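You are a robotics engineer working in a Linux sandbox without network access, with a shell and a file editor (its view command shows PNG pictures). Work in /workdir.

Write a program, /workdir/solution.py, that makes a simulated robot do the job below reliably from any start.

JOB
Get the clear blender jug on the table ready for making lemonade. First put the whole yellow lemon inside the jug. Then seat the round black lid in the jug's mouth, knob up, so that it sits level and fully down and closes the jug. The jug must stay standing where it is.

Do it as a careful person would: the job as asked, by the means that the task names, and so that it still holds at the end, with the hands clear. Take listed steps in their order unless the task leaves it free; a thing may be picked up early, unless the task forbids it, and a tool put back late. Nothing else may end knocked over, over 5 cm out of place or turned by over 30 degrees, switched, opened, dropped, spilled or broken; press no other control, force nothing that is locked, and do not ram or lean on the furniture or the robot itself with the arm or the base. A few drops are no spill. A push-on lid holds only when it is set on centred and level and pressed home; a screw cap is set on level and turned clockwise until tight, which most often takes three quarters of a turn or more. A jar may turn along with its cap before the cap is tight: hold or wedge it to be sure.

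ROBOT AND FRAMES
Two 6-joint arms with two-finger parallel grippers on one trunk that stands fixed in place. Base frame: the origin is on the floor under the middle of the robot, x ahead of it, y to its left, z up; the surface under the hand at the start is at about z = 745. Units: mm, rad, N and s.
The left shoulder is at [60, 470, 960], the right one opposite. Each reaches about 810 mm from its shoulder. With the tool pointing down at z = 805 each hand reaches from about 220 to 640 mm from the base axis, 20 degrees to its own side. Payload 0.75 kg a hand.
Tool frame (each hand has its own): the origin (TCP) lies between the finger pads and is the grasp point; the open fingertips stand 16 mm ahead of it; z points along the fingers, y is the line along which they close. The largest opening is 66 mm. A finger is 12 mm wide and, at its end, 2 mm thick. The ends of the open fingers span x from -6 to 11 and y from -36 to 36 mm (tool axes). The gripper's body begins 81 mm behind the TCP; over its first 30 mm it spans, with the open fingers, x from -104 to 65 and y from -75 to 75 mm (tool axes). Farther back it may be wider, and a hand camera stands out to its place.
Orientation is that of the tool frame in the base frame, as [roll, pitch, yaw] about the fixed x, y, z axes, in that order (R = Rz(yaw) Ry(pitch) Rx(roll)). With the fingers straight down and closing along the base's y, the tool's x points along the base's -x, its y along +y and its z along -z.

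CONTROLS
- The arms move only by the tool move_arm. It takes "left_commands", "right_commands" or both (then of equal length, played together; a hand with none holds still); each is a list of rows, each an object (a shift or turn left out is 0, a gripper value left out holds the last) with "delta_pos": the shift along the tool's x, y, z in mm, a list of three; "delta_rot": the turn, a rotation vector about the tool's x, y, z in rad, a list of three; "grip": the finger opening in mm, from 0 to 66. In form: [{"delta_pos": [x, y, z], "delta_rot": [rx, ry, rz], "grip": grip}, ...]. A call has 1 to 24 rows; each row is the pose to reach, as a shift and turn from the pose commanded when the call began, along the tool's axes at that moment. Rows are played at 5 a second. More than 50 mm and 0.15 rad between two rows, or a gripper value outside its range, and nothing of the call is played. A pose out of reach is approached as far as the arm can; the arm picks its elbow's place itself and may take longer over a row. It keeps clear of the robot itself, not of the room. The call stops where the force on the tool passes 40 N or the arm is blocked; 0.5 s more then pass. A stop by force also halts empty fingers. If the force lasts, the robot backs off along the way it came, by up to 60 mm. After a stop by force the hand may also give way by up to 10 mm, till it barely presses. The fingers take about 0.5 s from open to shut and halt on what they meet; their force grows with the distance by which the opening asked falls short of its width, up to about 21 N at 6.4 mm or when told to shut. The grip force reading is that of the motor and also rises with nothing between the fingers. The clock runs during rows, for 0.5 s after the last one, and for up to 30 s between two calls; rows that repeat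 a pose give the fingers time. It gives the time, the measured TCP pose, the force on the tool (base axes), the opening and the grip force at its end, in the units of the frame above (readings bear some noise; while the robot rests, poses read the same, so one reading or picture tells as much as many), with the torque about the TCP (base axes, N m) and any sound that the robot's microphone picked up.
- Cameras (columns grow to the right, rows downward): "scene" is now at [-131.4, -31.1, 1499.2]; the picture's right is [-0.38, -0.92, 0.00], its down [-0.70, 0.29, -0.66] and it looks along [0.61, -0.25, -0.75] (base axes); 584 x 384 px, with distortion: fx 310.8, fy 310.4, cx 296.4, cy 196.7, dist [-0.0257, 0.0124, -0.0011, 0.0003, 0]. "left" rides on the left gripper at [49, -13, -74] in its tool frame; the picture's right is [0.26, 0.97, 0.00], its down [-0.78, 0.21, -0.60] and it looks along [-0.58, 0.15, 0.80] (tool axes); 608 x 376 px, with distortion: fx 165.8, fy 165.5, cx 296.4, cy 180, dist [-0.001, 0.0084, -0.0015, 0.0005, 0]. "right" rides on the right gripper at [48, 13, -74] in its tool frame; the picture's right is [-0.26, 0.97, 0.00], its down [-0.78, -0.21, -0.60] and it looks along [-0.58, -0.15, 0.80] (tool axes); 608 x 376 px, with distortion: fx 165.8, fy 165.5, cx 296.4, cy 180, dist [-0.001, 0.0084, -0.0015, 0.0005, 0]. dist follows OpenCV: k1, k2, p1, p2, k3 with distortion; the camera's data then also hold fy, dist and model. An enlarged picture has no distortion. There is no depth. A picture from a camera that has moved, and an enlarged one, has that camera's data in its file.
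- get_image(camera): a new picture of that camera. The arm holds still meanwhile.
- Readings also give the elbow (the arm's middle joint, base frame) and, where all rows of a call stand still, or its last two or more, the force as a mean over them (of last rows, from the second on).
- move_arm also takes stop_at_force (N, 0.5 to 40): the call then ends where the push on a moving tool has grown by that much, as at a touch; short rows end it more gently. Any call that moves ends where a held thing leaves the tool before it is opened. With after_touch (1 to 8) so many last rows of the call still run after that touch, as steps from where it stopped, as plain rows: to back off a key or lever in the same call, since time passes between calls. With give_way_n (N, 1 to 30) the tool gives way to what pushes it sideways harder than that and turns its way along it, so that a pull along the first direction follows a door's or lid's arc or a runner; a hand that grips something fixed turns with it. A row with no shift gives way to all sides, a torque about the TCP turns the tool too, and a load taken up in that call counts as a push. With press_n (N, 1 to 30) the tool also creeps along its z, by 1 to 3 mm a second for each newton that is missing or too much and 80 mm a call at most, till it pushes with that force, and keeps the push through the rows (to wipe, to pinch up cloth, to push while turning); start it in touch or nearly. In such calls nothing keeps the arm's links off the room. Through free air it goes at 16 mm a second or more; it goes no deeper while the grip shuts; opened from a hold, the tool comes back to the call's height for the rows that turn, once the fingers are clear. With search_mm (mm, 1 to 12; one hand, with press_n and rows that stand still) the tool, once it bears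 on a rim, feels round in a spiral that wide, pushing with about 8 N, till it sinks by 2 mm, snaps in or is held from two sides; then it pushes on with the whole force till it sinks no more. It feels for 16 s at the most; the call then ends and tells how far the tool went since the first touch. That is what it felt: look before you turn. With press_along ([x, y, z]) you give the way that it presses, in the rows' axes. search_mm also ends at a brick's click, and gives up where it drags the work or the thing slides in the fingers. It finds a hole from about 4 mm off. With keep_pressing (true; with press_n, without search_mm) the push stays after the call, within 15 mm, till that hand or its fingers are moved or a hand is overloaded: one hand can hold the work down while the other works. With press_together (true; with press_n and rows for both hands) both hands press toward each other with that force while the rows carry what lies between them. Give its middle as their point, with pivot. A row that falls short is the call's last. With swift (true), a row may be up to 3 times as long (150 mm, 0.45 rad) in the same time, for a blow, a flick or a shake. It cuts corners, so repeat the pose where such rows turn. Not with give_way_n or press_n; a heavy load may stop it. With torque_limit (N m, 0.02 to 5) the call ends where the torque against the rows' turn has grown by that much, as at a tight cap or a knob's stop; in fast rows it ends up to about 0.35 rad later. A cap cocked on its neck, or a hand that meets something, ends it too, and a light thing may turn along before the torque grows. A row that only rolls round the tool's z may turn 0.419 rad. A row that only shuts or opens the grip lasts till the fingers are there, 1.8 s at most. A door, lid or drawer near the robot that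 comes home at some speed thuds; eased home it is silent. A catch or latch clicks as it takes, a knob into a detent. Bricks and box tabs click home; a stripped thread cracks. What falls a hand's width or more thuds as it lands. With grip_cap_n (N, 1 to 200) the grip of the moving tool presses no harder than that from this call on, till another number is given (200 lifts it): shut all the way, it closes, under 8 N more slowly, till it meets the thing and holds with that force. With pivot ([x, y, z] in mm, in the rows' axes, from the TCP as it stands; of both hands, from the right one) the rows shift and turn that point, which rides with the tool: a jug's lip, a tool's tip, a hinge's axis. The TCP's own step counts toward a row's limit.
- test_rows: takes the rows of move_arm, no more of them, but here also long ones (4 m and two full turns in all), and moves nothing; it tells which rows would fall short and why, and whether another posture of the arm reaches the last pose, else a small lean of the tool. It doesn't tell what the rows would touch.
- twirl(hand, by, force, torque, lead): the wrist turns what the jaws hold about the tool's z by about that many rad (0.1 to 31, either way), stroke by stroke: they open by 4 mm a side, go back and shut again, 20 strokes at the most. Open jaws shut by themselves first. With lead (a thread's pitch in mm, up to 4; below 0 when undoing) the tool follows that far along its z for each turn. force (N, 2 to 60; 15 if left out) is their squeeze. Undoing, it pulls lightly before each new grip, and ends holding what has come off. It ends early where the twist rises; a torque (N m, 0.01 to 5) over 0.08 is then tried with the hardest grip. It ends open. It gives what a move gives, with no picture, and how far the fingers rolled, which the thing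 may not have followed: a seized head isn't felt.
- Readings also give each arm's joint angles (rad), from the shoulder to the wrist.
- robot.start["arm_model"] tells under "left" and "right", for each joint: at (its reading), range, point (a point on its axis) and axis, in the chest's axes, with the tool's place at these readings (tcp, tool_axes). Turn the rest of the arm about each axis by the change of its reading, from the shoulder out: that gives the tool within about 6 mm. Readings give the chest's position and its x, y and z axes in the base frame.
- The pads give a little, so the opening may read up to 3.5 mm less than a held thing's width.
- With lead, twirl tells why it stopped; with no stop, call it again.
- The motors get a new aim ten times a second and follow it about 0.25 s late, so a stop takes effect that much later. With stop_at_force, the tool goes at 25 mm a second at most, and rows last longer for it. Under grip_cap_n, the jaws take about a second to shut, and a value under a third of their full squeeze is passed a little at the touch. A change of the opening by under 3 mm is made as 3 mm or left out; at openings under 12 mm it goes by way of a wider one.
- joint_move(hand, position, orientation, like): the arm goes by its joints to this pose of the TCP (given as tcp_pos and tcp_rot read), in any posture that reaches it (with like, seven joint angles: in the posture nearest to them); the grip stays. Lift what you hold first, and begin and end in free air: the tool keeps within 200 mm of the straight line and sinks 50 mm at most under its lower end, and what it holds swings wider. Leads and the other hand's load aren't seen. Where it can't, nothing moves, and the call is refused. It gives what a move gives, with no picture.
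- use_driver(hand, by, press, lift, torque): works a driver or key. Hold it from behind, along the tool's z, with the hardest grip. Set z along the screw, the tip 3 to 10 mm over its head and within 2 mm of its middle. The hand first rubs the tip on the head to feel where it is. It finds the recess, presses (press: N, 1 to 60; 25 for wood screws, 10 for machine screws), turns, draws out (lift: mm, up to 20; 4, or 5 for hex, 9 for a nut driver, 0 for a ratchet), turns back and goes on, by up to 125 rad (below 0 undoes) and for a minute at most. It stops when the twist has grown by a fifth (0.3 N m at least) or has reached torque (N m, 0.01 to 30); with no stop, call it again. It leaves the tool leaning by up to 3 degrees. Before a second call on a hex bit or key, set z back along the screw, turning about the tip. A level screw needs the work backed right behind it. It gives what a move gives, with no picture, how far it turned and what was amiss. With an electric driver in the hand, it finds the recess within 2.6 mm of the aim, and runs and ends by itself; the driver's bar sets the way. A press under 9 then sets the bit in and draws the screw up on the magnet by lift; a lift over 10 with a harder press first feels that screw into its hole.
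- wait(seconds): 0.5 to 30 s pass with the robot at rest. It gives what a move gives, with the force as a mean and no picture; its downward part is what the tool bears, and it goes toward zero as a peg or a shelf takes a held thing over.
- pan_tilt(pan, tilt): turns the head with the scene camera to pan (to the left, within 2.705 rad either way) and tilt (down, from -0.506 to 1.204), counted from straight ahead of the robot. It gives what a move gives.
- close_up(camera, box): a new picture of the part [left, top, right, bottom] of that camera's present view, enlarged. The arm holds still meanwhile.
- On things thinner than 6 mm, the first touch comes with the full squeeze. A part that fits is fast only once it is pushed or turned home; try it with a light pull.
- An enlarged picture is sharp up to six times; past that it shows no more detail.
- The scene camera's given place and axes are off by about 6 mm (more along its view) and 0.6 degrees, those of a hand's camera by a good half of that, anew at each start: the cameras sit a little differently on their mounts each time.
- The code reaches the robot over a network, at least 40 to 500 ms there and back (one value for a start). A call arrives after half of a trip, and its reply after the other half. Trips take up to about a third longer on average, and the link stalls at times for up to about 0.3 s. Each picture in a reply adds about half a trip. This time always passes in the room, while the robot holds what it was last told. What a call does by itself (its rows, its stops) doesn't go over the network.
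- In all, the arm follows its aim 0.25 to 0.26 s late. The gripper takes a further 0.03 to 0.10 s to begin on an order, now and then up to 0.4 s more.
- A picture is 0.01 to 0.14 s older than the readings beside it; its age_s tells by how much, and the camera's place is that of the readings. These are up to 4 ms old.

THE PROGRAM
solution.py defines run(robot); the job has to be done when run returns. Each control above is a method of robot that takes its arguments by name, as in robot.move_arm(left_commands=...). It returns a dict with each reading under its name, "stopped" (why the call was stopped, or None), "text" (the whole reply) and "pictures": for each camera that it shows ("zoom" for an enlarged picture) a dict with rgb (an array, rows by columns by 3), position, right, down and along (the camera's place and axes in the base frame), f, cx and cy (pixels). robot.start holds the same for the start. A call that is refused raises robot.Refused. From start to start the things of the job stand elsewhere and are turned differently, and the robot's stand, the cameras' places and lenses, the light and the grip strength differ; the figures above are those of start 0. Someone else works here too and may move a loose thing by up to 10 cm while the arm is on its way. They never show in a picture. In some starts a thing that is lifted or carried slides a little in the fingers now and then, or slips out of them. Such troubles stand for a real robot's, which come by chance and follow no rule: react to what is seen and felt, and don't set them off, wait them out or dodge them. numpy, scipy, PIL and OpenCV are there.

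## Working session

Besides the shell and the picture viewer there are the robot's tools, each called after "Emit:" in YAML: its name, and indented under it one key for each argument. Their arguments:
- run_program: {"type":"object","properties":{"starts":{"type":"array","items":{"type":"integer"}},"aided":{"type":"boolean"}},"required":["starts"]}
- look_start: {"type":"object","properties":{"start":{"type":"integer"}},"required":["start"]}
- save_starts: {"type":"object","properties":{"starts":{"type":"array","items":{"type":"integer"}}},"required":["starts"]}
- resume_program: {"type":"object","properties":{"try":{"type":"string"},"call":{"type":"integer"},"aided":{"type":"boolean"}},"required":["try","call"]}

Start 0 reads:
clock: 0.0
left_tcp_pos: [300.0, 469.8, 1157.6]
left_tcp_rot: [3.14, -0.009, 3.141]
left_contact_force: [1.0, 0.7, 0.6]
left_ft_torque: [-0.03, -0.04, -0.03]
left_opening: 66.0
left_finger_force: 0.1
left_joint angles: [0.003, -0.337, 0.0, 1.587, -0.002, 1.901, 0.002]
left_elbow: [16.9, 470.1, 1263.0]
right_tcp_pos: [283.4, -212.6, 1137.0]
right_tcp_rot: [-3.133, -0.007, -3.14]
right_contact_force: [0.1, -0.7, 0.5]
right_ft_torque: [0.07, 0.0, -0.02]
right_opening: 66.0
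right_finger_force: 0.1
right_joint angles: [0.855, -0.023, 0.0, 1.339, 0.0, 1.836, 0.853]
right_elbow: [95.0, -430.2, 1261.0]
chest position: [-0.0, 0.0, 960.1]
chest axes: [[1.0, 0.0, 0.0], [0.0, 1.0, 0.0], [0.0, 0.0, 1.0]]
head pan, tilt: [-0.389, 0.855]
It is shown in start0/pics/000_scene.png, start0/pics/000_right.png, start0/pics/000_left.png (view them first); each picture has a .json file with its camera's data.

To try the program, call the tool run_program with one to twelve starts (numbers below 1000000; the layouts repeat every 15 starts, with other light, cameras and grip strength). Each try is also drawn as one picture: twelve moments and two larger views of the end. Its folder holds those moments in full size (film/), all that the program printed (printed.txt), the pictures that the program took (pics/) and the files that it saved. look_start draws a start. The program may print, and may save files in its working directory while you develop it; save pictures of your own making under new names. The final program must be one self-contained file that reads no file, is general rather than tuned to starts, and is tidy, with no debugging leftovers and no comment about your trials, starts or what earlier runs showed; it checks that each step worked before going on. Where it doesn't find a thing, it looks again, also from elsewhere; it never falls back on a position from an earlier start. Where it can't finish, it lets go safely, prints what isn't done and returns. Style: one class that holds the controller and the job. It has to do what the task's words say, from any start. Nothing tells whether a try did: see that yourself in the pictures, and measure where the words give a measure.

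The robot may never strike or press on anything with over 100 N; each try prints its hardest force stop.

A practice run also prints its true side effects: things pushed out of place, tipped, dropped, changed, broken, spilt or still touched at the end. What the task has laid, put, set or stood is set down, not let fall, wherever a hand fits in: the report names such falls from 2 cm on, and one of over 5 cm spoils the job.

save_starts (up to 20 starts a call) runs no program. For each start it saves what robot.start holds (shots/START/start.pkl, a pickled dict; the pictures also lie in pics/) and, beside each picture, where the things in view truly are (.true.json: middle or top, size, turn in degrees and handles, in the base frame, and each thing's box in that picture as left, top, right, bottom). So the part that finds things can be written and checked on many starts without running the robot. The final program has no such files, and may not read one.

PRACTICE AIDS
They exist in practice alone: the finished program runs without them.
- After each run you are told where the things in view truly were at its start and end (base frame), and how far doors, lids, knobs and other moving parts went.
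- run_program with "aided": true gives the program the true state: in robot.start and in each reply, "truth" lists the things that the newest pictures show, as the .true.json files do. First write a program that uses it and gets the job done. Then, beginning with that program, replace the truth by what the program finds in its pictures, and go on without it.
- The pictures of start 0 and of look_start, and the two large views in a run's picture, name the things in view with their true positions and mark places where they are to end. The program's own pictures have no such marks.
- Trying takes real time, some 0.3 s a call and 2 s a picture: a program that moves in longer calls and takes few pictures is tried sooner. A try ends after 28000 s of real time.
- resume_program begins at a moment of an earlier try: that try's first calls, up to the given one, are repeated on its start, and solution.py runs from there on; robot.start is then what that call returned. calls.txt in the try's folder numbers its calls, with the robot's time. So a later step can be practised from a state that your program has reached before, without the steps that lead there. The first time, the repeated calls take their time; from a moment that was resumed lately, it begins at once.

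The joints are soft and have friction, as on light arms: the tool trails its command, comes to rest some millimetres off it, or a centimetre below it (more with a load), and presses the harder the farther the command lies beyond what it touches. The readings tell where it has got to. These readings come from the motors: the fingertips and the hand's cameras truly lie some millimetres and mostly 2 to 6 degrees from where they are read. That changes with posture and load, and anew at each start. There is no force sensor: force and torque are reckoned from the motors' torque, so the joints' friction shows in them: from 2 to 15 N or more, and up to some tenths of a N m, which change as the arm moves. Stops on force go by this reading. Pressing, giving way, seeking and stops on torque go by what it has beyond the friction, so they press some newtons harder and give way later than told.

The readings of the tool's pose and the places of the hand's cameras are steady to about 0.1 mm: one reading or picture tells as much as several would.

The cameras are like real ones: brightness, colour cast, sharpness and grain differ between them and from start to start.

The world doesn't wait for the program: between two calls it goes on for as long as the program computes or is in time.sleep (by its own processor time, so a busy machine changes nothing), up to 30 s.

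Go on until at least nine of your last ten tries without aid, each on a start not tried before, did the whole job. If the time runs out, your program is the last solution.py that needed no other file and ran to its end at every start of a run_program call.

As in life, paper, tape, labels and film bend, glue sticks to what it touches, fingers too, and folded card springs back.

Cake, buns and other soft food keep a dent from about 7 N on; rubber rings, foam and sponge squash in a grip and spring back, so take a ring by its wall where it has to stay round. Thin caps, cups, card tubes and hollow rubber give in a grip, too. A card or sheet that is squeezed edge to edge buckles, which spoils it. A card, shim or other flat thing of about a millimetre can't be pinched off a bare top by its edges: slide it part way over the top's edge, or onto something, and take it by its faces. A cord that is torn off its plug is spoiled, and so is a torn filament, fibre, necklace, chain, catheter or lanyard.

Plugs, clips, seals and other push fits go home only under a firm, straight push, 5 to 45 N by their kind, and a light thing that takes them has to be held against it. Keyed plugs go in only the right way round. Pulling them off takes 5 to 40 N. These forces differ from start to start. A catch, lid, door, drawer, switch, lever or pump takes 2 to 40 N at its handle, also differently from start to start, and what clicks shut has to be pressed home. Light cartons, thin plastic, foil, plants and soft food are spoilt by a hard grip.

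```bash
cd /workdir; ls -laR . | head -50; cat start0/pics/*.json; nproc; python3 -c "import sys, cv2, scipy, numpy; print(sys.version, cv2.__version__, scipy.__version__, numpy.__version__)"
```

```text
.:
total 16
drwxr-xr-x  4 agent agent 4096 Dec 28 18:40 .
drwxr-xr-x 22 root  root  4096 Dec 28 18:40 ..
drwxr-xr-x  2 agent agent 4096 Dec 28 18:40 pics
drwxr-xr-x  3 agent agent 4096 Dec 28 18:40 start0

./pics:
total 8
drwxr-xr-x 2 agent agent 4096 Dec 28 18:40 .
drwxr-xr-x 4 agent agent 4096 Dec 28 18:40 ..

./start0:
total 12
drwxr-xr-x 3 agent agent 4096 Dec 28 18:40 .
drwxr-xr-x 4 agent agent 4096 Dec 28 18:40 ..
drwxr-xr-x 2 agent agent 4096 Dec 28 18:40 pics

./start0/pics:
total 1032
drwxr-xr-x 2 agent agent   4096 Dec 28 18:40 .
drwxr-xr-x 3 agent agent   4096 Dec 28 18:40 ..
-rw-r--r-- 1 agent agent    274 Jan  1  1970 000_left.json
-rw-r--r-- 1 agent agent 315761 Jan  1  1970 000_left.png
-rw-r--r-- 1 agent agent    277 Jan  1  1970 000_right.json
-rw-r--r-- 1 agent agent 325564 Jan  1  1970 000_right.png
-rw-r--r-- 1 agent agent    277 Jan  1  1970 000_scene.json
-rw-r--r-- 1 agent agent 388626 Jan  1  1970 000_scene.png
{"position": [252.4, 457.4, 1231.2], "right": [-0.2563, 0.9666, 0.0038], "down": [0.7808, 0.2048, 0.5903], "along": [0.5697, 0.1542, -0.8072], "f": 165.8, "cx": 296.4, "cy": 180.0, "fy": 165.5, "dist": [-0.001, 0.0084, -0.0015, 0.0005, 0], "model": "radial", "age_s": 0.022}{"position": [236.6, -198.7, 1211.5], "right": [0.2556, 0.9668, -0.0115], "down": [0.7804, -0.1992, 0.5926], "along": [0.5707, -0.1605, -0.8054], "f": 165.8, "cx": 296.4, "cy": 180.0, "fy": 165.5, "dist": [-0.001, 0.0084, -0.0015, 0.0005, 0], "model": "radial", "age_s": 0.039}{"position": [-131.4, -31.1, 1499.2], "right": [-0.3801, -0.9249, 0.0], "down": [-0.6976, 0.2867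, -0.6566], "along": [0.6073, -0.2496, -0.7542], "f": 310.8, "cx": 296.4, "cy": 196.7, "fy": 310.4, "dist": [-0.0257, 0.0124, -0.0011, 0.0003, 0], "model": "radial", "age_s": 0.045}2
3.13.15 (main, Aug  5 2026, 12:25:43) [GCC 15.3.0] 4.12.0 1.16.1 2.3.5
```

View /workdir/start0/pics/000_scene.png

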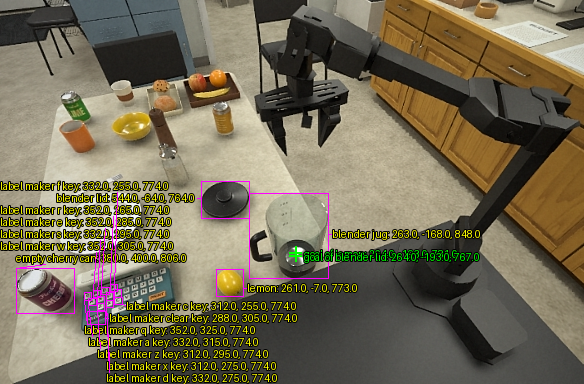

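View /workdir/start0/pics/000_right.png

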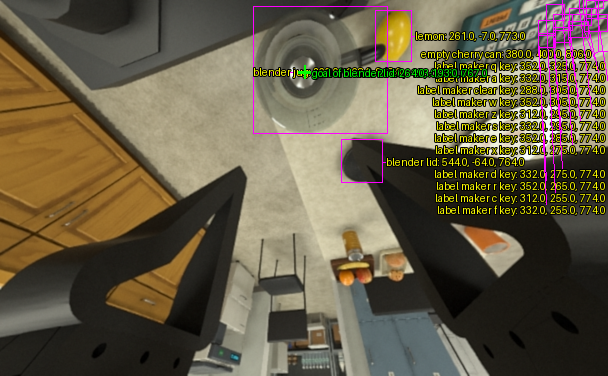

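View /workdir/start0/pics/000_left.png

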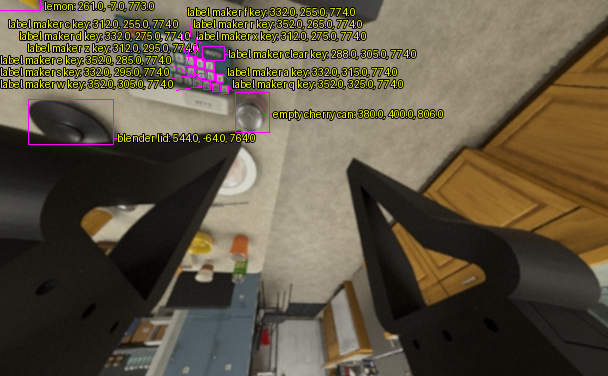

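Emit:
save_starts:
  starts: [0,1,2,3,4,5,6,7,8,9,10,11,12,13,14,15,16,17,18,19]

```text
shots/0: start.pkl, pics/000_scene.true.json, pics/000_right.true.json, pics/000_left.true.json
shots/1: start.pkl, pics/000_scene.true.json, pics/000_right.true.json, pics/000_left.true.json
shots/2: start.pkl, pics/000_scene.true.json, pics/000_right.true.json, pics/000_left.true.json
shots/3: start.pkl, pics/000_scene.true.json, pics/000_right.true.json, pics/000_left.true.json
shots/4: start.pkl, pics/000_scene.true.json, pics/000_right.true.json, pics/000_left.true.json
shots/5: start.pkl, pics/000_scene.true.json, pics/000_right.true.json, pics/000_left.true.json
shots/6: start.pkl, pics/000_scene.true.json, pics/000_right.true.json, pics/000_left.true.json
shots/7: start.pkl, pics/000_scene.true.json, pics/000_right.true.json, pics/000_left.true.json
shots/8: start.pkl, pics/000_scene.true.json, pics/000_right.true.json, pics/000_left.true.json
shots/9: start.pkl, pics/000_scene.true.json, pics/000_right.true.json, pics/000_left.true.json
shots/10: start.pkl, pics/000_scene.true.json, pics/000_right.true.json, pics/000_left.true.json
shots/11: start.pkl, pics/000_scene.true.json, pics/000_right.true.json, pics/000_left.true.json
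shots/12: start.pkl, pics/000_scene.true.json, pics/000_right.true.json, pics/000_left.true.json
shots/13: start.pkl, pics/000_scene.true.json, pics/000_right.true.json, pics/000_left.true.json
shots/14: start.pkl, pics/000_scene.true.json, pics/000_right.true.json, pics/000_left.true.json
shots/15: start.pkl, pics/000_scene.true.json, pics/000_right.true.json, pics/000_left.true.json
shots/16: start.pkl, pics/000_scene.true.json, pics/000_right.true.json, pics/000_left.true.json
shots/17: start.pkl, pics/000_scene.true.json, pics/000_right.true.json, pics/000_left.true.json
shots/18: start.pkl, pics/000_scene.true.json, pics/000_right.true.json, pics/000_left.true.json
shots/19: start.pkl, pics/000_scene.true.json, pics/000_right.true.json, pics/000_left.true.json
```

```bash
cd /workdir; ls shots/0 shots/0/pics; python3 -c "
import pickle, json
s=pickle.load(open('shots/0/start.pkl','rb'))
for k,v in s.items():
    if k=='pictures':
        for c,p in v.items():
            print(c,{a:(b if a!='rgb' else b.shape) for a,b in p.items()})
    else: print(k, repr(v)[:3000])
"; python3 -c "
import json
t=json.load(open('/workdir/shots/0/pics/000_scene.true.json'))
print(type(t))
for x in (t if isinstance(t,list) else t.items()):
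    print(x)
" | cut -c1-900
```

```text
shots/0:
pics
start.pkl

shots/0/pics:
000_left.json
000_left.png
000_left.true.json
000_right.json
000_right.png
000_right.true.json
000_scene.json
000_scene.png
000_scene.true.json
stopped None
text 'clock: 0.0\nleft_tcp_pos: [300.0, 469.8, 1157.6]\nleft_tcp_rot: [3.14, -0.009, 3.141]\nleft_contact_force: [1.0, 0.7, 0.6]\nleft_ft_torque: [-0.03, -0.04, -0.03]\nleft_opening: 66.0\nleft_finger_force: 0.1\nleft_joint angles: [0.003, -0.337, 0.0, 1.587, -0.002, 1.901, 0.002]\nleft_elbow: [16.9, 470.1, 1263.0]\nright_tcp_pos: [283.4, -212.6, 1137.0]\nright_tcp_rot: [-3.133, -0.007, -3.14]\nright_contact_force: [0.1, -0.7, 0.5]\nright_ft_torque: [0.07, 0.0, -0.02]\nright_opening: 66.0\nright_finger_force: 0.1\nright_joint angles: [0.855, -0.023, 0.0, 1.339, 0.0, 1.836, 0.853]\nright_elbow: [95.0, -430.2, 1261.0]\nchest position: [-0.0, 0.0, 960.1]\nchest axes: [[1.0, 0.0, 0.0], [0.0, 1.0, 0.0], [0.0, 0.0, 1.0]]\nhead pan, tilt: [-0.389, 0.855]'
clock 0.0
left_tcp_pos [300.0, 469.8, 1157.6]
left_tcp_rot [3.14, -0.009, 3.141]
left_contact_force [1.0, 0.7, 0.6]
left_ft_torque [-0.03, -0.04, -0.03]
left_opening 66.0
left_finger_force 0.1
left_joint angles [0.003, -0.337, 0.0, 1.587, -0.002, 1.901, 0.002]
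left_elbow [16.9, 470.1, 1263.0]
right_tcp_pos [283.4, -212.6, 1137.0]
right_tcp_rot [-3.133, -0.007, -3.14]
right_contact_force [0.1, -0.7, 0.5]
right_ft_torque [0.07, 0.0, -0.02]
right_opening 66.0
right_finger_force 0.1
right_joint angles [0.855, -0.023, 0.0, 1.339, 0.0, 1.836, 0.853]
right_elbow [95.0, -430.2, 1261.0]
chest position [-0.0, 0.0, 960.1]
chest axes [[1.0, 0.0, 0.0], [0.0, 1.0, 0.0], [0.0, 0.0, 1.0]]
head pan, tilt [-0.389, 0.855]
scene {'position': array([-131.4,  -31.1, 1499.2]), 'right': array([-0.3801, -0.9249,  0.    ]), 'down': array([-0.6976,  0.2867, -0.6566]), 'along': array([ 0.6073, -0.2496, -0.7542]), 'f': 310.8, 'cx': 296.4, 'cy': 196.7, 'fy': 310.4, 'dist': array([-0.0257,  0.0124, -0.0011,  0.0003,  0.    ]), 'model': 'radial', 'age_s': 0.045, 'rgb': (384, 584, 3)}
right {'position': array([ 236.6, -198.7, 1211.5]), 'right': array([ 0.2556,  0.9668, -0.0115]), 'down': array([ 0.7804, -0.1992,  0.5926]), 'along': array([ 0.5707, -0.1605, -0.8054]), 'f': 165.8, 'cx': 296.4, 'cy': 180.0, 'fy': 165.5, 'dist': array([-0.001 ,  0.0084, -0.0015,  0.0005,  0.    ]), 'model': 'radial', 'age_s': 0.039, 'rgb': (376, 608, 3)}
left {'position': array([ 252.4,  457.4, 1231.2]), 'right': array([-0.2563,  0.9666,  0.0038]), 'down': array([0.7808, 0.2048, 0.5903]), 'along': array([ 0.5697,  0.1542, -0.8072]), 'f': 165.8, 'cx': 296.4, 'cy': 180.0, 'fy': 165.5, 'dist': array([-0.001 ,  0.0084, -0.0015,  0.0005,  0.    ]), 'model': 'radial', 'age_s': 0.022, 'rgb': (376, 608, 3)}
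arm_model {'left': {'at': [0.00262, -0.33685, 0.0, 1.5872, -0.00227, 1.90049, 0.00175], 'range': [[-3.05433, 3.05433], [-1.81514, 1.22173], [0.0, 0.0], [0.03491, 3.10669], [-3.05433, 3.05433], [-1.8326, 2.19911], [-3.05433, 3.05433]], 'point': [[60.0, 470.0, -48.1], [60.0, 470.0, 0.0], [60.0, 470.0, 0.0], [17.0, 470.1, 302.8], [206.9, 469.6, 365.8], [301.8, 469.4, 397.3], [300.8, 469.6, 292.6]], 'axis': [[0.0, 0.0, -1.0], [0.0027, 1.0, 0.0], [0.0, 0.0, 0.0], [0.0027, 1.0, 0.0], [-0.9491, 0.0025, -0.3151], [0.0019, 1.0, 0.0022], [0.0091, -0.0022, 1.0]], 'slides': [False, False, False, False, False, False, False], 'tcp': [300.0, 469.8, 197.6], 'tool_axes': [[-1.0, -0.0007, 0.0083], [-0.0007, 1.0, 0.0022], [-0.0083, 0.0022, -1.0]]}, 'right': {'at': [0.85591, -0.02234, 0.0, 1.33919, -0.00017, 1.83678, 0.85416], 'range': [[-3.05433, 3.05433], [-1.81514, 1.22173], [0.0, 0.0], [0.03491, 3.10669], [-3.05433, 3.05433], [-1.8326, 2.19911], [-3.05433, 3.05433]], 'point': [[60.0, -470.0, -48.0], [60.0, -470.0, 0.0], [60.0, -470.0, 0.0], [94.7, -430.1, 301.3], [221.6, -283.9, 351.5], [285.0, -210.8, 376.6], [284.2, -211.8, 271.9]], 'axis': [[0.0, 0.0, 1.0], [-0.7551, 0.6556, 0.0], [0.0, 0.0, 0.0], [-0.7551, 0.6556, 0.0], [0.6346, 0.7309, 0.2512], [-0.7551, 0.6556, -0.0001], [-0.0079, -0.0092, -0.9999]], 'slides': [False, False, False, False, False, False, False], 'tcp': [283.5, -212.7, 176.9], 'tool_axes': [[-1.0, -0.0009, 0.0071], [-0.001, 1.0, -0.0092], [-0.0071, -0.0092, -0.9999]]}}
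<class 'dict'>
('time_s', 0.0)
('things', [{'name': 'lemon', 'centre': [261.0, -7.0, 773.0], 'size': [84.0, 58.0, 57.0], 'yaw': -161.0, 'tilt': 0, 'foot_top_z': [745.0, 802.0], 'box': [216, 269, 243, 296]}, {'name': 'blender jug', 'centre': [263.0, -168.0, 848.0], 'size': [190.0, 136.0, 205.0], 'yaw': 92.0, 'tilt': 0, 'foot_top_z': [745.0, 950.0], 'handles': [[260.0, -85.0, 872.0]], 'box': [249, 193, 328, 278]}, {'name': 'blender lid', 'centre': [544.0, -64.0, 764.0], 'size': [148.0, 144.0, 39.0], 'yaw': -47.0, 'tilt': 0, 'foot_top_z': [745.0, 784.0], 'handles': [[544.0, -64.0, 778.0]], 'box': [201, 181, 249, 218]}, {'name': 'empty cherry can', 'centre': [380.0, 400.0, 806.0], 'size': [66.0, 66.0, 122.0], 'yaw': -40.0, 'tilt': 0, 'foot_top_z': [745.0, 867.0], 'box': [16, 268, 74, 313]}, {'name': 'label maker q key', 'centre': [352.0, 325.0, 774.0], 'handles': [[352.0, 325.0, 775.0]], 'moves': 'slides', 'axis': [0.0, 0
```

```bash
cd /workdir; cat > show_truth.py <<'E'
import json,pickle,sys,glob
for s in range(20):
    t=json.load(open(f'shots/{s}/pics/000_scene.true.json'))
    st=pickle.load(open(f'shots/{s}/start.pkl','rb'))
    print('---',s,[k for k in t if k not in('things',)], st['left_tcp_pos'],st['right_tcp_pos'],st['head pan, tilt'],st['pictures']['scene']['position'],st['pictures']['scene']['f'],st['chest position'])
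    for x in t['things']:
        if 'key' in x['name']: continue
        print('  ',{k:v for k,v in x.items()})
    for k in t:
        if k not in ('things','time_s'): print('  ',k,t[k])
E
python3 show_truth.py
```

```text
--- 0 ['time_s'] [300.0, 469.8, 1157.6] [283.4, -212.6, 1137.0] [-0.389, 0.855] [-131.4  -31.1 1499.2] 310.8 [-0.0, 0.0, 960.1]
   {'name': 'lemon', 'centre': [261.0, -7.0, 773.0], 'size': [84.0, 58.0, 57.0], 'yaw': -161.0, 'tilt': 0, 'foot_top_z': [745.0, 802.0], 'box': [216, 269, 243, 296]}
   {'name': 'blender jug', 'centre': [263.0, -168.0, 848.0], 'size': [190.0, 136.0, 205.0], 'yaw': 92.0, 'tilt': 0, 'foot_top_z': [745.0, 950.0], 'handles': [[260.0, -85.0, 872.0]], 'box': [249, 193, 328, 278]}
   {'name': 'blender lid', 'centre': [544.0, -64.0, 764.0], 'size': [148.0, 144.0, 39.0], 'yaw': -47.0, 'tilt': 0, 'foot_top_z': [745.0, 784.0], 'handles': [[544.0, -64.0, 778.0]], 'box': [201, 181, 249, 218]}
   {'name': 'empty cherry can', 'centre': [380.0, 400.0, 806.0], 'size': [66.0, 66.0, 122.0], 'yaw': -40.0, 'tilt': 0, 'foot_top_z': [745.0, 867.0], 'box': [16, 268, 74, 313]}
--- 1 ['time_s'] [396.9, 471.1, 1134.5] [282.1, -214.8, 1137.8] [-0.562, 0.984] [-144.5  -39.4 1489. ] 248.7 [0.1, 0.0, 960.1]
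   {'name': 'lemon', 'centre': [266.0, -18.0, 773.0], 'size': [84.0, 58.0, 57.0], 'yaw': -42.0, 'tilt': 0, 'foot_top_z': [745.0, 802.0], 'box': [213, 221, 233, 248]}
   {'name': 'blender jug', 'centre': [287.0, -195.0, 848.0], 'size': [190.0, 136.0, 205.0], 'yaw': -177.0, 'tilt': 0, 'foot_top_z': [745.0, 950.0], 'handles': [[204.0, -200.0, 872.0]], 'box': [233, 147, 283, 216]}
   {'name': 'blender lid', 'centre': [542.0, -58.0, 764.0], 'size': [148.0, 144.0, 39.0], 'yaw': -41.0, 'tilt': 0, 'foot_top_z': [745.0, 784.0], 'handles': [[542.0, -58.0, 778.0]], 'box': [184, 159, 224, 190]}
   {'name': 'empty cherry can', 'centre': [380.0, 400.0, 806.0], 'size': [66.0, 66.0, 122.0], 'yaw': -40.0, 'tilt': 0, 'foot_top_z': [745.0, 867.0], 'box': [36, 254, 92, 287]}
--- 2 ['time_s'] [280.1, 77.1, 1135.9] [304.9, -181.4, 1160.7] [0.017, 0.988] [-1.3340e+02  1.3000e+00  1.4886e+03] 268.5 [0.1, 0.0, 960.1]
   {'name': 'lemon', 'centre': [484.0, 148.0, 773.0], 'size': [84.0, 58.0, 57.0], 'yaw': 91.0, 'tilt': 0, 'foot_top_z': [745.0, 802.0], 'box': [243, 150, 268, 167]}
   {'name': 'blender jug', 'centre': [331.0, -71.0, 848.0], 'size': [190.0, 136.0, 205.0], 'yaw': -148.0, 'tilt': 0, 'foot_top_z': [745.0, 950.0], 'handles': [[261.0, -115.0, 872.0]], 'box': [293, 135, 345, 208]}
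   {'name': 'blender lid', 'centre': [584.0, -157.0, 764.0], 'size': [148.0, 144.0, 39.0], 'yaw': -89.0, 'tilt': 0, 'foot_top_z': [745.0, 784.0], 'handles': [[584.0, -157.0, 778.0]], 'box': [320, 127, 359, 157]}
--- 3 ['time_s'] [396.8, 469.6, 1134.5] [280.1, -217.3, 1137.5] [-0.356, 0.983] [-137.6  -25.7 1489.1] 271.5 [-0.0, -0.0, 960.1]
   {'name': 'lemon', 'centre': [410.0, 17.0, 773.0], 'size': [84.0, 58.0, 57.0], 'yaw': -175.0, 'tilt': 0, 'foot_top_z': [745.0, 802.0], 'box': [212, 183, 231, 204]}
   {'name': 'blender jug', 'centre': [293.0, -174.0, 848.0], 'size': [190.0, 136.0, 205.0], 'yaw': 70.0, 'tilt': 0, 'foot_top_z': [745.0, 950.0], 'handles': [[321.0, -96.0, 872.0]], 'box': [255, 147, 325, 222]}
   {'name': 'blender lid', 'centre': [582.0, -181.0, 764.0], 'size': [148.0, 144.0, 39.0], 'yaw': 141.0, 'tilt': 0, 'foot_top_z': [745.0, 784.0], 'handles': [[582.0, -181.0, 778.0]], 'box': [245, 129, 285, 159]}
   {'name': 'empty cherry can', 'centre': [380.0, 400.0, 806.0], 'size': [66.0, 66.0, 122.0], 'yaw': -40.0, 'tilt': 0, 'foot_top_z': [745.0, 867.0], 'box': [60, 215, 110, 252]}
--- 4 ['time_s'] [300.5, 470.6, 1157.9] [274.1, -224.0, 1137.4] [-0.316, 1.054] [-141.4  -21.4 1484. ] 272.1 [0.1, -0.0, 959.9]
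   {'name': 'lemon', 'centre': [304.0, 70.0, 773.0], 'size': [84.0, 58.0, 57.0], 'yaw': 144.0, 'tilt': 0, 'foot_top_z': [745.0, 802.0], 'box': [209, 191, 231, 213]}
   {'name': 'blender jug', 'centre': [359.0, -132.0, 848.0], 'size': [190.0, 136.0, 205.0], 'yaw': -81.0, 'tilt': 0, 'foot_top_z': [745.0, 950.0], 'handles': [[372.0, -214.0, 872.0]], 'box': [241, 115, 306, 191]}
   {'name': 'blender lid', 'centre': [562.0, -172.0, 764.0], 'size': [148.0, 144.0, 39.0], 'yaw': -102.0, 'tilt': 0, 'foot_top_z': [745.0, 784.0], 'handles': [[562.0, -172.0, 778.0]], 'box': [254, 110, 295, 142]}
   {'name': 'empty cherry can', 'centre': [430.0, 450.0, 806.0], 'size': [66.0, 66.0, 122.0], 'yaw': -40.0, 'tilt': 0, 'foot_top_z': [745.0, 867.0], 'box': [57, 176, 105, 213]}
--- 5 ['time_s'] [278.6, 82.8, 1135.8] [303.7, -183.0, 1169.3] [-0.003, 0.967] [-1.3200e+02 -2.0000e-01  1.4904e+03] 297.6 [-0.1, -0.1, 959.9]
   {'name': 'lemon', 'centre': [357.0, 100.0, 773.0], 'size': [84.0, 58.0, 57.0], 'yaw': -106.0, 'tilt': 0, 'foot_top_z': [745.0, 802.0], 'box': [250, 190, 277, 209]}
   {'name': 'blender jug', 'centre': [330.0, -135.0, 848.0], 'size': [190.0, 136.0, 205.0], 'yaw': -80.0, 'tilt': 0, 'foot_top_z': [745.0, 950.0], 'handles': [[345.0, -216.0, 872.0]], 'box': [314, 147, 386, 228]}
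   {'name': 'blender lid', 'centre': [625.0, -67.0, 764.0], 'size': [148.0, 144.0, 39.0], 'yaw': -15.0, 'tilt': 0, 'foot_top_z': [745.0, 784.0], 'handles': [[625.0, -67.0, 778.0]], 'box': [296, 122, 338, 154]}
--- 6 ['time_s'] [300.5, 470.2, 1157.6] [310.5, -280.8, 1137.7] [0.089, 0.806] [-122.9    7.5 1503.2] 245.8 [0.0, -0.1, 960.1]
   {'name': 'lemon', 'centre': [318.0, 13.0, 773.0], 'size': [84.0, 58.0, 57.0], 'yaw': 10.0, 'tilt': 0, 'foot_top_z': [745.0, 802.0], 'box': [296, 241, 314, 267]}
   {'name': 'blender jug', 'centre': [361.0, -139.0, 848.0], 'size': [190.0, 136.0, 205.0], 'yaw': -163.0, 'tilt': 0, 'foot_top_z': [745.0, 950.0], 'handles': [[282.0, -164.0, 872.0]], 'box': [331, 190, 381, 259]}
   {'name': 'blender lid', 'centre': [693.0, -185.0, 764.0], 'size': [148.0, 144.0, 39.0], 'yaw': -16.0, 'tilt': 0, 'foot_top_z': [745.0, 784.0], 'handles': [[693.0, -185.0, 778.0]], 'box': [338, 172, 372, 196]}
   {'name': 'empty cherry can', 'centre': [430.0, 450.0, 806.0], 'size': [66.0, 66.0, 122.0], 'yaw': -40.0, 'tilt': 0, 'foot_top_z': [745.0, 867.0], 'box': [175, 197, 202, 230]}
--- 7 ['time_s'] [300.4, 470.3, 1158.1] [317.7, -272.1, 1137.6] [-0.159, 0.934] [-130.9  -12.3 1492.8] 229.4 [-0.1, 0.1, 960.1]
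   {'name': 'lemon', 'centre': [420.0, 0.0, 773.0], 'size': [84.0, 58.0, 57.0], 'yaw': 168.0, 'tilt': 0, 'foot_top_z': [745.0, 802.0], 'box': [263, 189, 278, 207]}
   {'name': 'blender jug', 'centre': [284.0, -156.0, 848.0], 'size': [190.0, 136.0, 205.0], 'yaw': 93.0, 'tilt': 0, 'foot_top_z': [745.0, 950.0], 'handles': [[280.0, -73.0, 872.0]], 'box': [291, 172, 351, 235]}
   {'name': 'blender lid', 'centre': [671.0, -189.0, 764.0], 'size': [148.0, 144.0, 39.0], 'yaw': 86.0, 'tilt': 0, 'foot_top_z': [745.0, 784.0], 'handles': [[671.0, -189.0, 778.0]], 'box': [289, 141, 320, 163]}
   {'name': 'empty cherry can', 'centre': [380.0, 400.0, 806.0], 'size': [66.0, 66.0, 122.0], 'yaw': -40.0, 'tilt': 0, 'foot_top_z': [745.0, 867.0], 'box': [144, 200, 176, 231]}
--- 8 ['time_s'] [300.7, 470.6, 1172.6] [308.0, -283.9, 1176.3] [-0.302, 0.925] [-132.9  -23.  1493.5] 227.0 [0.3, -0.0, 960.1]
   {'name': 'lemon', 'centre': [384.0, -17.0, 773.0], 'size': [84.0, 58.0, 57.0], 'yaw': -4.0, 'tilt': 0, 'foot_top_z': [745.0, 802.0], 'box': [248, 197, 263, 217]}
   {'name': 'blender jug', 'centre': [298.0, -208.0, 848.0], 'size': [190.0, 136.0, 205.0], 'yaw': 155.0, 'tilt': 0, 'foot_top_z': [745.0, 950.0], 'handles': [[223.0, -173.0, 872.0]], 'box': [291, 160, 334, 223]}
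   {'name': 'blender lid', 'centre': [654.0, -193.0, 764.0], 'size': [148.0, 144.0, 39.0], 'yaw': -52.0, 'tilt': 0, 'foot_top_z': [745.0, 784.0], 'handles': [[654.0, -193.0, 778.0]], 'box': [266, 143, 297, 166]}
   {'name': 'empty cherry can', 'centre': [380.0, 400.0, 806.0], 'size': [66.0, 66.0, 122.0], 'yaw': -40.0, 'tilt': 0, 'foot_top_z': [745.0, 867.0], 'box': [117, 215, 154, 246]}
--- 9 ['time_s'] [272.2, 101.8, 1136.5] [264.5, -118.7, 1136.6] [-0.284, 0.817] [-126.6  -23.5 1502.2] 281.7 [-0.1, -0.2, 960.1]
   {'name': 'lemon', 'centre': [524.0, 163.0, 773.0], 'size': [84.0, 58.0, 57.0], 'yaw': -90.0, 'tilt': 0, 'foot_top_z': [745.0, 802.0], 'box': [174, 209, 199, 228]}
   {'name': 'blender jug', 'centre': [359.0, -20.0, 848.0], 'size': [190.0, 136.0, 205.0], 'yaw': 169.0, 'tilt': 0, 'foot_top_z': [745.0, 950.0], 'handles': [[278.0, -4.0, 872.0]], 'box': [215, 182, 270, 262]}
   {'name': 'blender lid', 'centre': [552.0, -197.0, 764.0], 'size': [148.0, 144.0, 39.0], 'yaw': -63.0, 'tilt': 0, 'foot_top_z': [745.0, 784.0], 'handles': [[552.0, -197.0, 778.0]], 'box': [270, 178, 311, 209]}
--- 10 ['time_s'] [284.0, 62.1, 1135.3] [259.9, -129.8, 1157.2] [0.22, 0.81] [-121.9   18.9 1499.7] 293.8 [0.0, -0.3, 959.8]
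   {'name': 'lemon', 'centre': [576.0, 69.0, 773.0], 'size': [84.0, 58.0, 57.0], 'yaw': -39.0, 'tilt': 0, 'foot_top_z': [745.0, 802.0], 'box': [314, 187, 335, 206]}
   {'name': 'blender jug', 'centre': [380.0, -25.0, 848.0], 'size': [190.0, 136.0, 205.0], 'yaw': 77.0, 'tilt': 0, 'foot_top_z': [745.0, 950.0], 'handles': [[398.0, 56.0, 872.0]], 'box': [318, 193, 391, 271]}
   {'name': 'blender lid', 'centre': [615.0, -138.0, 764.0], 'size': [148.0, 144.0, 39.0], 'yaw': -167.0, 'tilt': 0, 'foot_top_z': [745.0, 784.0], 'handles': [[615.0, -138.0, 778.0]], 'box': [362, 184, 406, 217]}
--- 11 ['time_s'] [300.3, 469.9, 1158.0] [305.8, -178.6, 1137.0] [-0.356, 0.991] [-138.2  -25.5 1488.4] 263.1 [-0.0, 0.0, 960.1]
   {'name': 'lemon', 'centre': [366.0, 43.0, 773.0], 'size': [84.0, 58.0, 57.0], 'yaw': 119.0, 'tilt': 0, 'foot_top_z': [745.0, 802.0], 'box': [211, 190, 234, 211]}
   {'name': 'blender jug', 'centre': [370.0, -115.0, 848.0], 'size': [190.0, 136.0, 205.0], 'yaw': -169.0, 'tilt': 0, 'foot_top_z': [745.0, 950.0], 'handles': [[289.0, -131.0, 872.0]], 'box': [235, 125, 286, 197]}
   {'name': 'blender lid', 'centre': [602.0, -99.0, 764.0], 'size': [148.0, 144.0, 39.0], 'yaw': -43.0, 'tilt': 0, 'foot_top_z': [745.0, 784.0], 'handles': [[602.0, -99.0, 778.0]], 'box': [228, 126, 267, 156]}
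   {'name': 'empty cherry can', 'centre': [430.0, 450.0, 806.0], 'size': [66.0, 66.0, 122.0], 'yaw': -40.0, 'tilt': 0, 'foot_top_z': [745.0, 867.0], 'box': [53, 196, 102, 233]}
--- 12 ['time_s'] [266.0, 116.0, 1136.7] [296.8, -193.5, 1137.5] [-0.22, 1.002] [-136.   -15.9 1487.8] 288.9 [-0.1, 0.1, 960.1]
   {'name': 'lemon', 'centre': [532.0, 117.0, 773.0], 'size': [84.0, 58.0, 57.0], 'yaw': 65.0, 'tilt': 0, 'foot_top_z': [745.0, 802.0], 'box': [196, 148, 223, 167]}
   {'name': 'blender jug', 'centre': [341.0, -24.0, 848.0], 'size': [190.0, 136.0, 205.0], 'yaw': 44.0, 'tilt': 0, 'foot_top_z': [745.0, 950.0], 'handles': [[401.0, 34.0, 872.0]], 'box': [229, 141, 294, 222]}
   {'name': 'blender lid', 'centre': [648.0, -183.0, 764.0], 'size': [148.0, 144.0, 39.0], 'yaw': 20.0, 'tilt': 0, 'foot_top_z': [745.0, 784.0], 'handles': [[648.0, -183.0, 778.0]], 'box': [272, 107, 314, 137]}
--- 13 ['time_s'] [300.5, 470.0, 1158.1] [280.3, -217.1, 1137.3] [-0.349, 0.777] [-126.2  -29.4 1505.7] 253.0 [0.0, -0.1, 959.9]
   {'name': 'lemon', 'centre': [368.0, -12.0, 773.0], 'size': [84.0, 58.0, 57.0], 'yaw': 46.0, 'tilt': 0, 'foot_top_z': [745.0, 802.0], 'box': [228, 245, 252, 265]}
   {'name': 'blender jug', 'centre': [373.0, -171.0, 848.0], 'size': [190.0, 136.0, 205.0], 'yaw': -15.0, 'tilt': 0, 'foot_top_z': [745.0, 950.0], 'handles': [[453.0, -193.0, 872.0]], 'box': [260, 193, 309, 265]}
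   {'name': 'blender lid', 'centre': [658.0, -159.0, 764.0], 'size': [148.0, 144.0, 39.0], 'yaw': 82.0, 'tilt': 0, 'foot_top_z': [745.0, 784.0], 'handles': [[658.0, -159.0, 778.0]], 'box': [244, 179, 279, 204]}
   {'name': 'empty cherry can', 'centre': [430.0, 450.0, 806.0], 'size': [66.0, 66.0, 122.0], 'yaw': -40.0, 'tilt': 0, 'foot_top_z': [745.0, 867.0], 'box': [54, 258, 101, 296]}
--- 14 ['time_s'] [278.9, 81.5, 1135.6] [309.8, -172.5, 1157.3] [0.093, 0.949] [-131.3    7.1 1491.6] 280.9 [-0.1, 0.2, 960.2]
   {'name': 'lemon', 'centre': [577.0, 55.0, 773.0], 'size': [84.0, 58.0, 57.0], 'yaw': 66.0, 'tilt': 0, 'foot_top_z': [745.0, 802.0], 'box': [292, 145, 314, 164]}
   {'name': 'blender jug', 'centre': [368.0, -55.0, 848.0], 'size': [190.0, 136.0, 205.0], 'yaw': 121.0, 'tilt': 0, 'foot_top_z': [745.0, 950.0], 'handles': [[325.0, 17.0, 872.0]], 'box': [306, 145, 376, 222]}
   {'name': 'blender lid', 'centre': [613.0, -235.0, 764.0], 'size': [148.0, 144.0, 39.0], 'yaw': -81.0, 'tilt': 0, 'foot_top_z': [745.0, 784.0], 'handles': [[613.0, -235.0, 778.0]], 'box': [364, 141, 406, 173]}
--- 15 ['time_s'] [300.5, 469.6, 1157.9] [303.3, -288.9, 1137.4] [-0.421, 0.979] [-139.2  -30.2 1489.5] 281.3 [-0.1, -0.0, 959.8]
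   {'name': 'lemon', 'centre': [261.0, -7.0, 773.0], 'size': [84.0, 58.0, 57.0], 'yaw': -161.0, 'tilt': 0, 'foot_top_z': [745.0, 802.0], 'box': [221, 224, 245, 247]}
   {'name': 'blender jug', 'centre': [263.0, -168.0, 848.0], 'size': [190.0, 136.0, 205.0], 'yaw': 92.0, 'tilt': 0, 'foot_top_z': [745.0, 950.0], 'handles': [[260.0, -85.0, 872.0]], 'box': [249, 152, 320, 230]}
   {'name': 'blender lid', 'centre': [544.0, -64.0, 764.0], 'size': [148.0, 144.0, 39.0], 'yaw': -47.0, 'tilt': 0, 'foot_top_z': [745.0, 784.0], 'handles': [[544.0, -64.0, 778.0]], 'box': [203, 145, 247, 180]}
   {'name': 'empty cherry can', 'centre': [380.0, 400.0, 806.0], 'size': [66.0, 66.0, 122.0], 'yaw': -40.0, 'tilt': 0, 'foot_top_z': [745.0, 867.0], 'box': [40, 229, 94, 267]}
--- 16 ['time_s'] [300.6, 470.6, 1158.0] [296.1, -296.0, 1186.8] [-0.002, 1.0] [-1.3420e+02 -2.0000e-01  1.4878e+03] 245.5 [0.0, 0.0, 960.0]
   {'name': 'lemon', 'centre': [266.0, -18.0, 773.0], 'size': [84.0, 58.0, 57.0], 'yaw': -42.0, 'tilt': 0, 'foot_top_z': [745.0, 802.0], 'box': [291, 202, 311, 222]}
   {'name': 'blender jug', 'centre': [287.0, -195.0, 848.0], 'size': [190.0, 136.0, 205.0], 'yaw': -177.0, 'tilt': 0, 'foot_top_z': [745.0, 950.0], 'handles': [[204.0, -200.0, 872.0]], 'box': [334, 150, 387, 221]}
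   {'name': 'blender lid', 'centre': [542.0, -58.0, 764.0], 'size': [148.0, 144.0, 39.0], 'yaw': -41.0, 'tilt': 0, 'foot_top_z': [745.0, 784.0], 'handles': [[542.0, -58.0, 778.0]], 'box': [291, 139, 328, 169]}
   {'name': 'empty cherry can', 'centre': [380.0, 400.0, 806.0], 'size': [66.0, 66.0, 122.0], 'yaw': -40.0, 'tilt': 0, 'foot_top_z': [745.0, 867.0], 'box': [166, 162, 196, 195]}
--- 17 ['time_s'] [280.5, 75.9, 1135.7] [268.3, -112.1, 1161.9] [0.122, 1.009] [-135.3    8.8 1487.2] 282.3 [0.0, -0.0, 960.0]
   {'name': 'lemon', 'centre': [484.0, 148.0, 773.0], 'size': [84.0, 58.0, 57.0], 'yaw': 91.0, 'tilt': 0, 'foot_top_z': [745.0, 802.0], 'box': [264, 143, 290, 161]}
   {'name': 'blender jug', 'centre': [331.0, -71.0, 848.0], 'size': [190.0, 136.0, 205.0], 'yaw': -148.0, 'tilt': 0, 'foot_top_z': [745.0, 950.0], 'handles': [[261.0, -115.0, 872.0]], 'box': [318, 132, 374, 211]}
   {'name': 'blender lid', 'centre': [584.0, -157.0, 764.0], 'size': [148.0, 144.0, 39.0], 'yaw': -89.0, 'tilt': 0, 'foot_top_z': [745.0, 784.0], 'handles': [[584.0, -157.0, 778.0]], 'box': [347, 126, 390, 158]}
--- 18 ['time_s'] [396.8, 469.5, 1134.4] [351.5, -350.3, 1137.8] [-0.473, 1.033] [-144.2  -32.2 1485.5] 308.3 [0.1, -0.0, 960.0]
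   {'name': 'lemon', 'centre': [410.0, 17.0, 773.0], 'size': [84.0, 58.0, 57.0], 'yaw': -175.0, 'tilt': 0, 'foot_top_z': [745.0, 802.0], 'box': [181, 168, 204, 192]}
   {'name': 'blender jug', 'centre': [293.0, -174.0, 848.0], 'size': [190.0, 136.0, 205.0], 'yaw': 70.0, 'tilt': 0, 'foot_top_z': [745.0, 950.0], 'handles': [[321.0, -96.0, 872.0]], 'box': [229, 118, 309, 205]}
   {'name': 'blender lid', 'centre': [582.0, -181.0, 764.0], 'size': [148.0, 144.0, 39.0], 'yaw': 141.0, 'tilt': 0, 'foot_top_z': [745.0, 784.0], 'handles': [[582.0, -181.0, 778.0]], 'box': [214, 101, 261, 136]}
   {'name': 'empty cherry can', 'centre': [380.0, 400.0, 806.0], 'size': [66.0, 66.0, 122.0], 'yaw': -40.0, 'tilt': 0, 'foot_top_z': [745.0, 867.0], 'box': [2, 219, 64, 260]}
--- 19 ['time_s'] [283.3, 65.3, 1135.7] [305.7, -177.6, 1137.0] [0.175, 0.792] [-120.9   15.3 1501.9] 224.7 [0.1, -0.1, 960.0]
   {'name': 'lemon', 'centre': [304.0, 70.0, 773.0], 'size': [84.0, 58.0, 57.0], 'yaw': 144.0, 'tilt': 0, 'foot_top_z': [745.0, 802.0], 'box': [292, 244, 311, 262]}
   {'name': 'blender jug', 'centre': [359.0, -132.0, 848.0], 'size': [190.0, 136.0, 205.0], 'yaw': -81.0, 'tilt': 0, 'foot_top_z': [745.0, 950.0], 'handles': [[372.0, -214.0, 872.0]], 'box': [335, 202, 393, 263]}
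   {'name': 'blender lid', 'centre': [562.0, -172.0, 764.0], 'size': [148.0, 144.0, 39.0], 'yaw': -102.0, 'tilt': 0, 'foot_top_z': [745.0, 784.0], 'handles': [[562.0, -172.0, 778.0]], 'box': [348, 198, 383, 225]}
```

```bash
cd /workdir; mkdir -p v; python3 -c "
from PIL import Image
for j,(a,b) in enumerate([(0,6),(6,12),(12,18)]):
    W=Image.new('RGB',(584*3,384*2))
    for i,s in enumerate(range(a,b)):
        W.paste(Image.open(f'shots/{s}/pics/000_scene.png'),(584*(i%3),384*(i//3)))
    W.save(f'v/m{j}.png')
"
```

```text
(no output)
```

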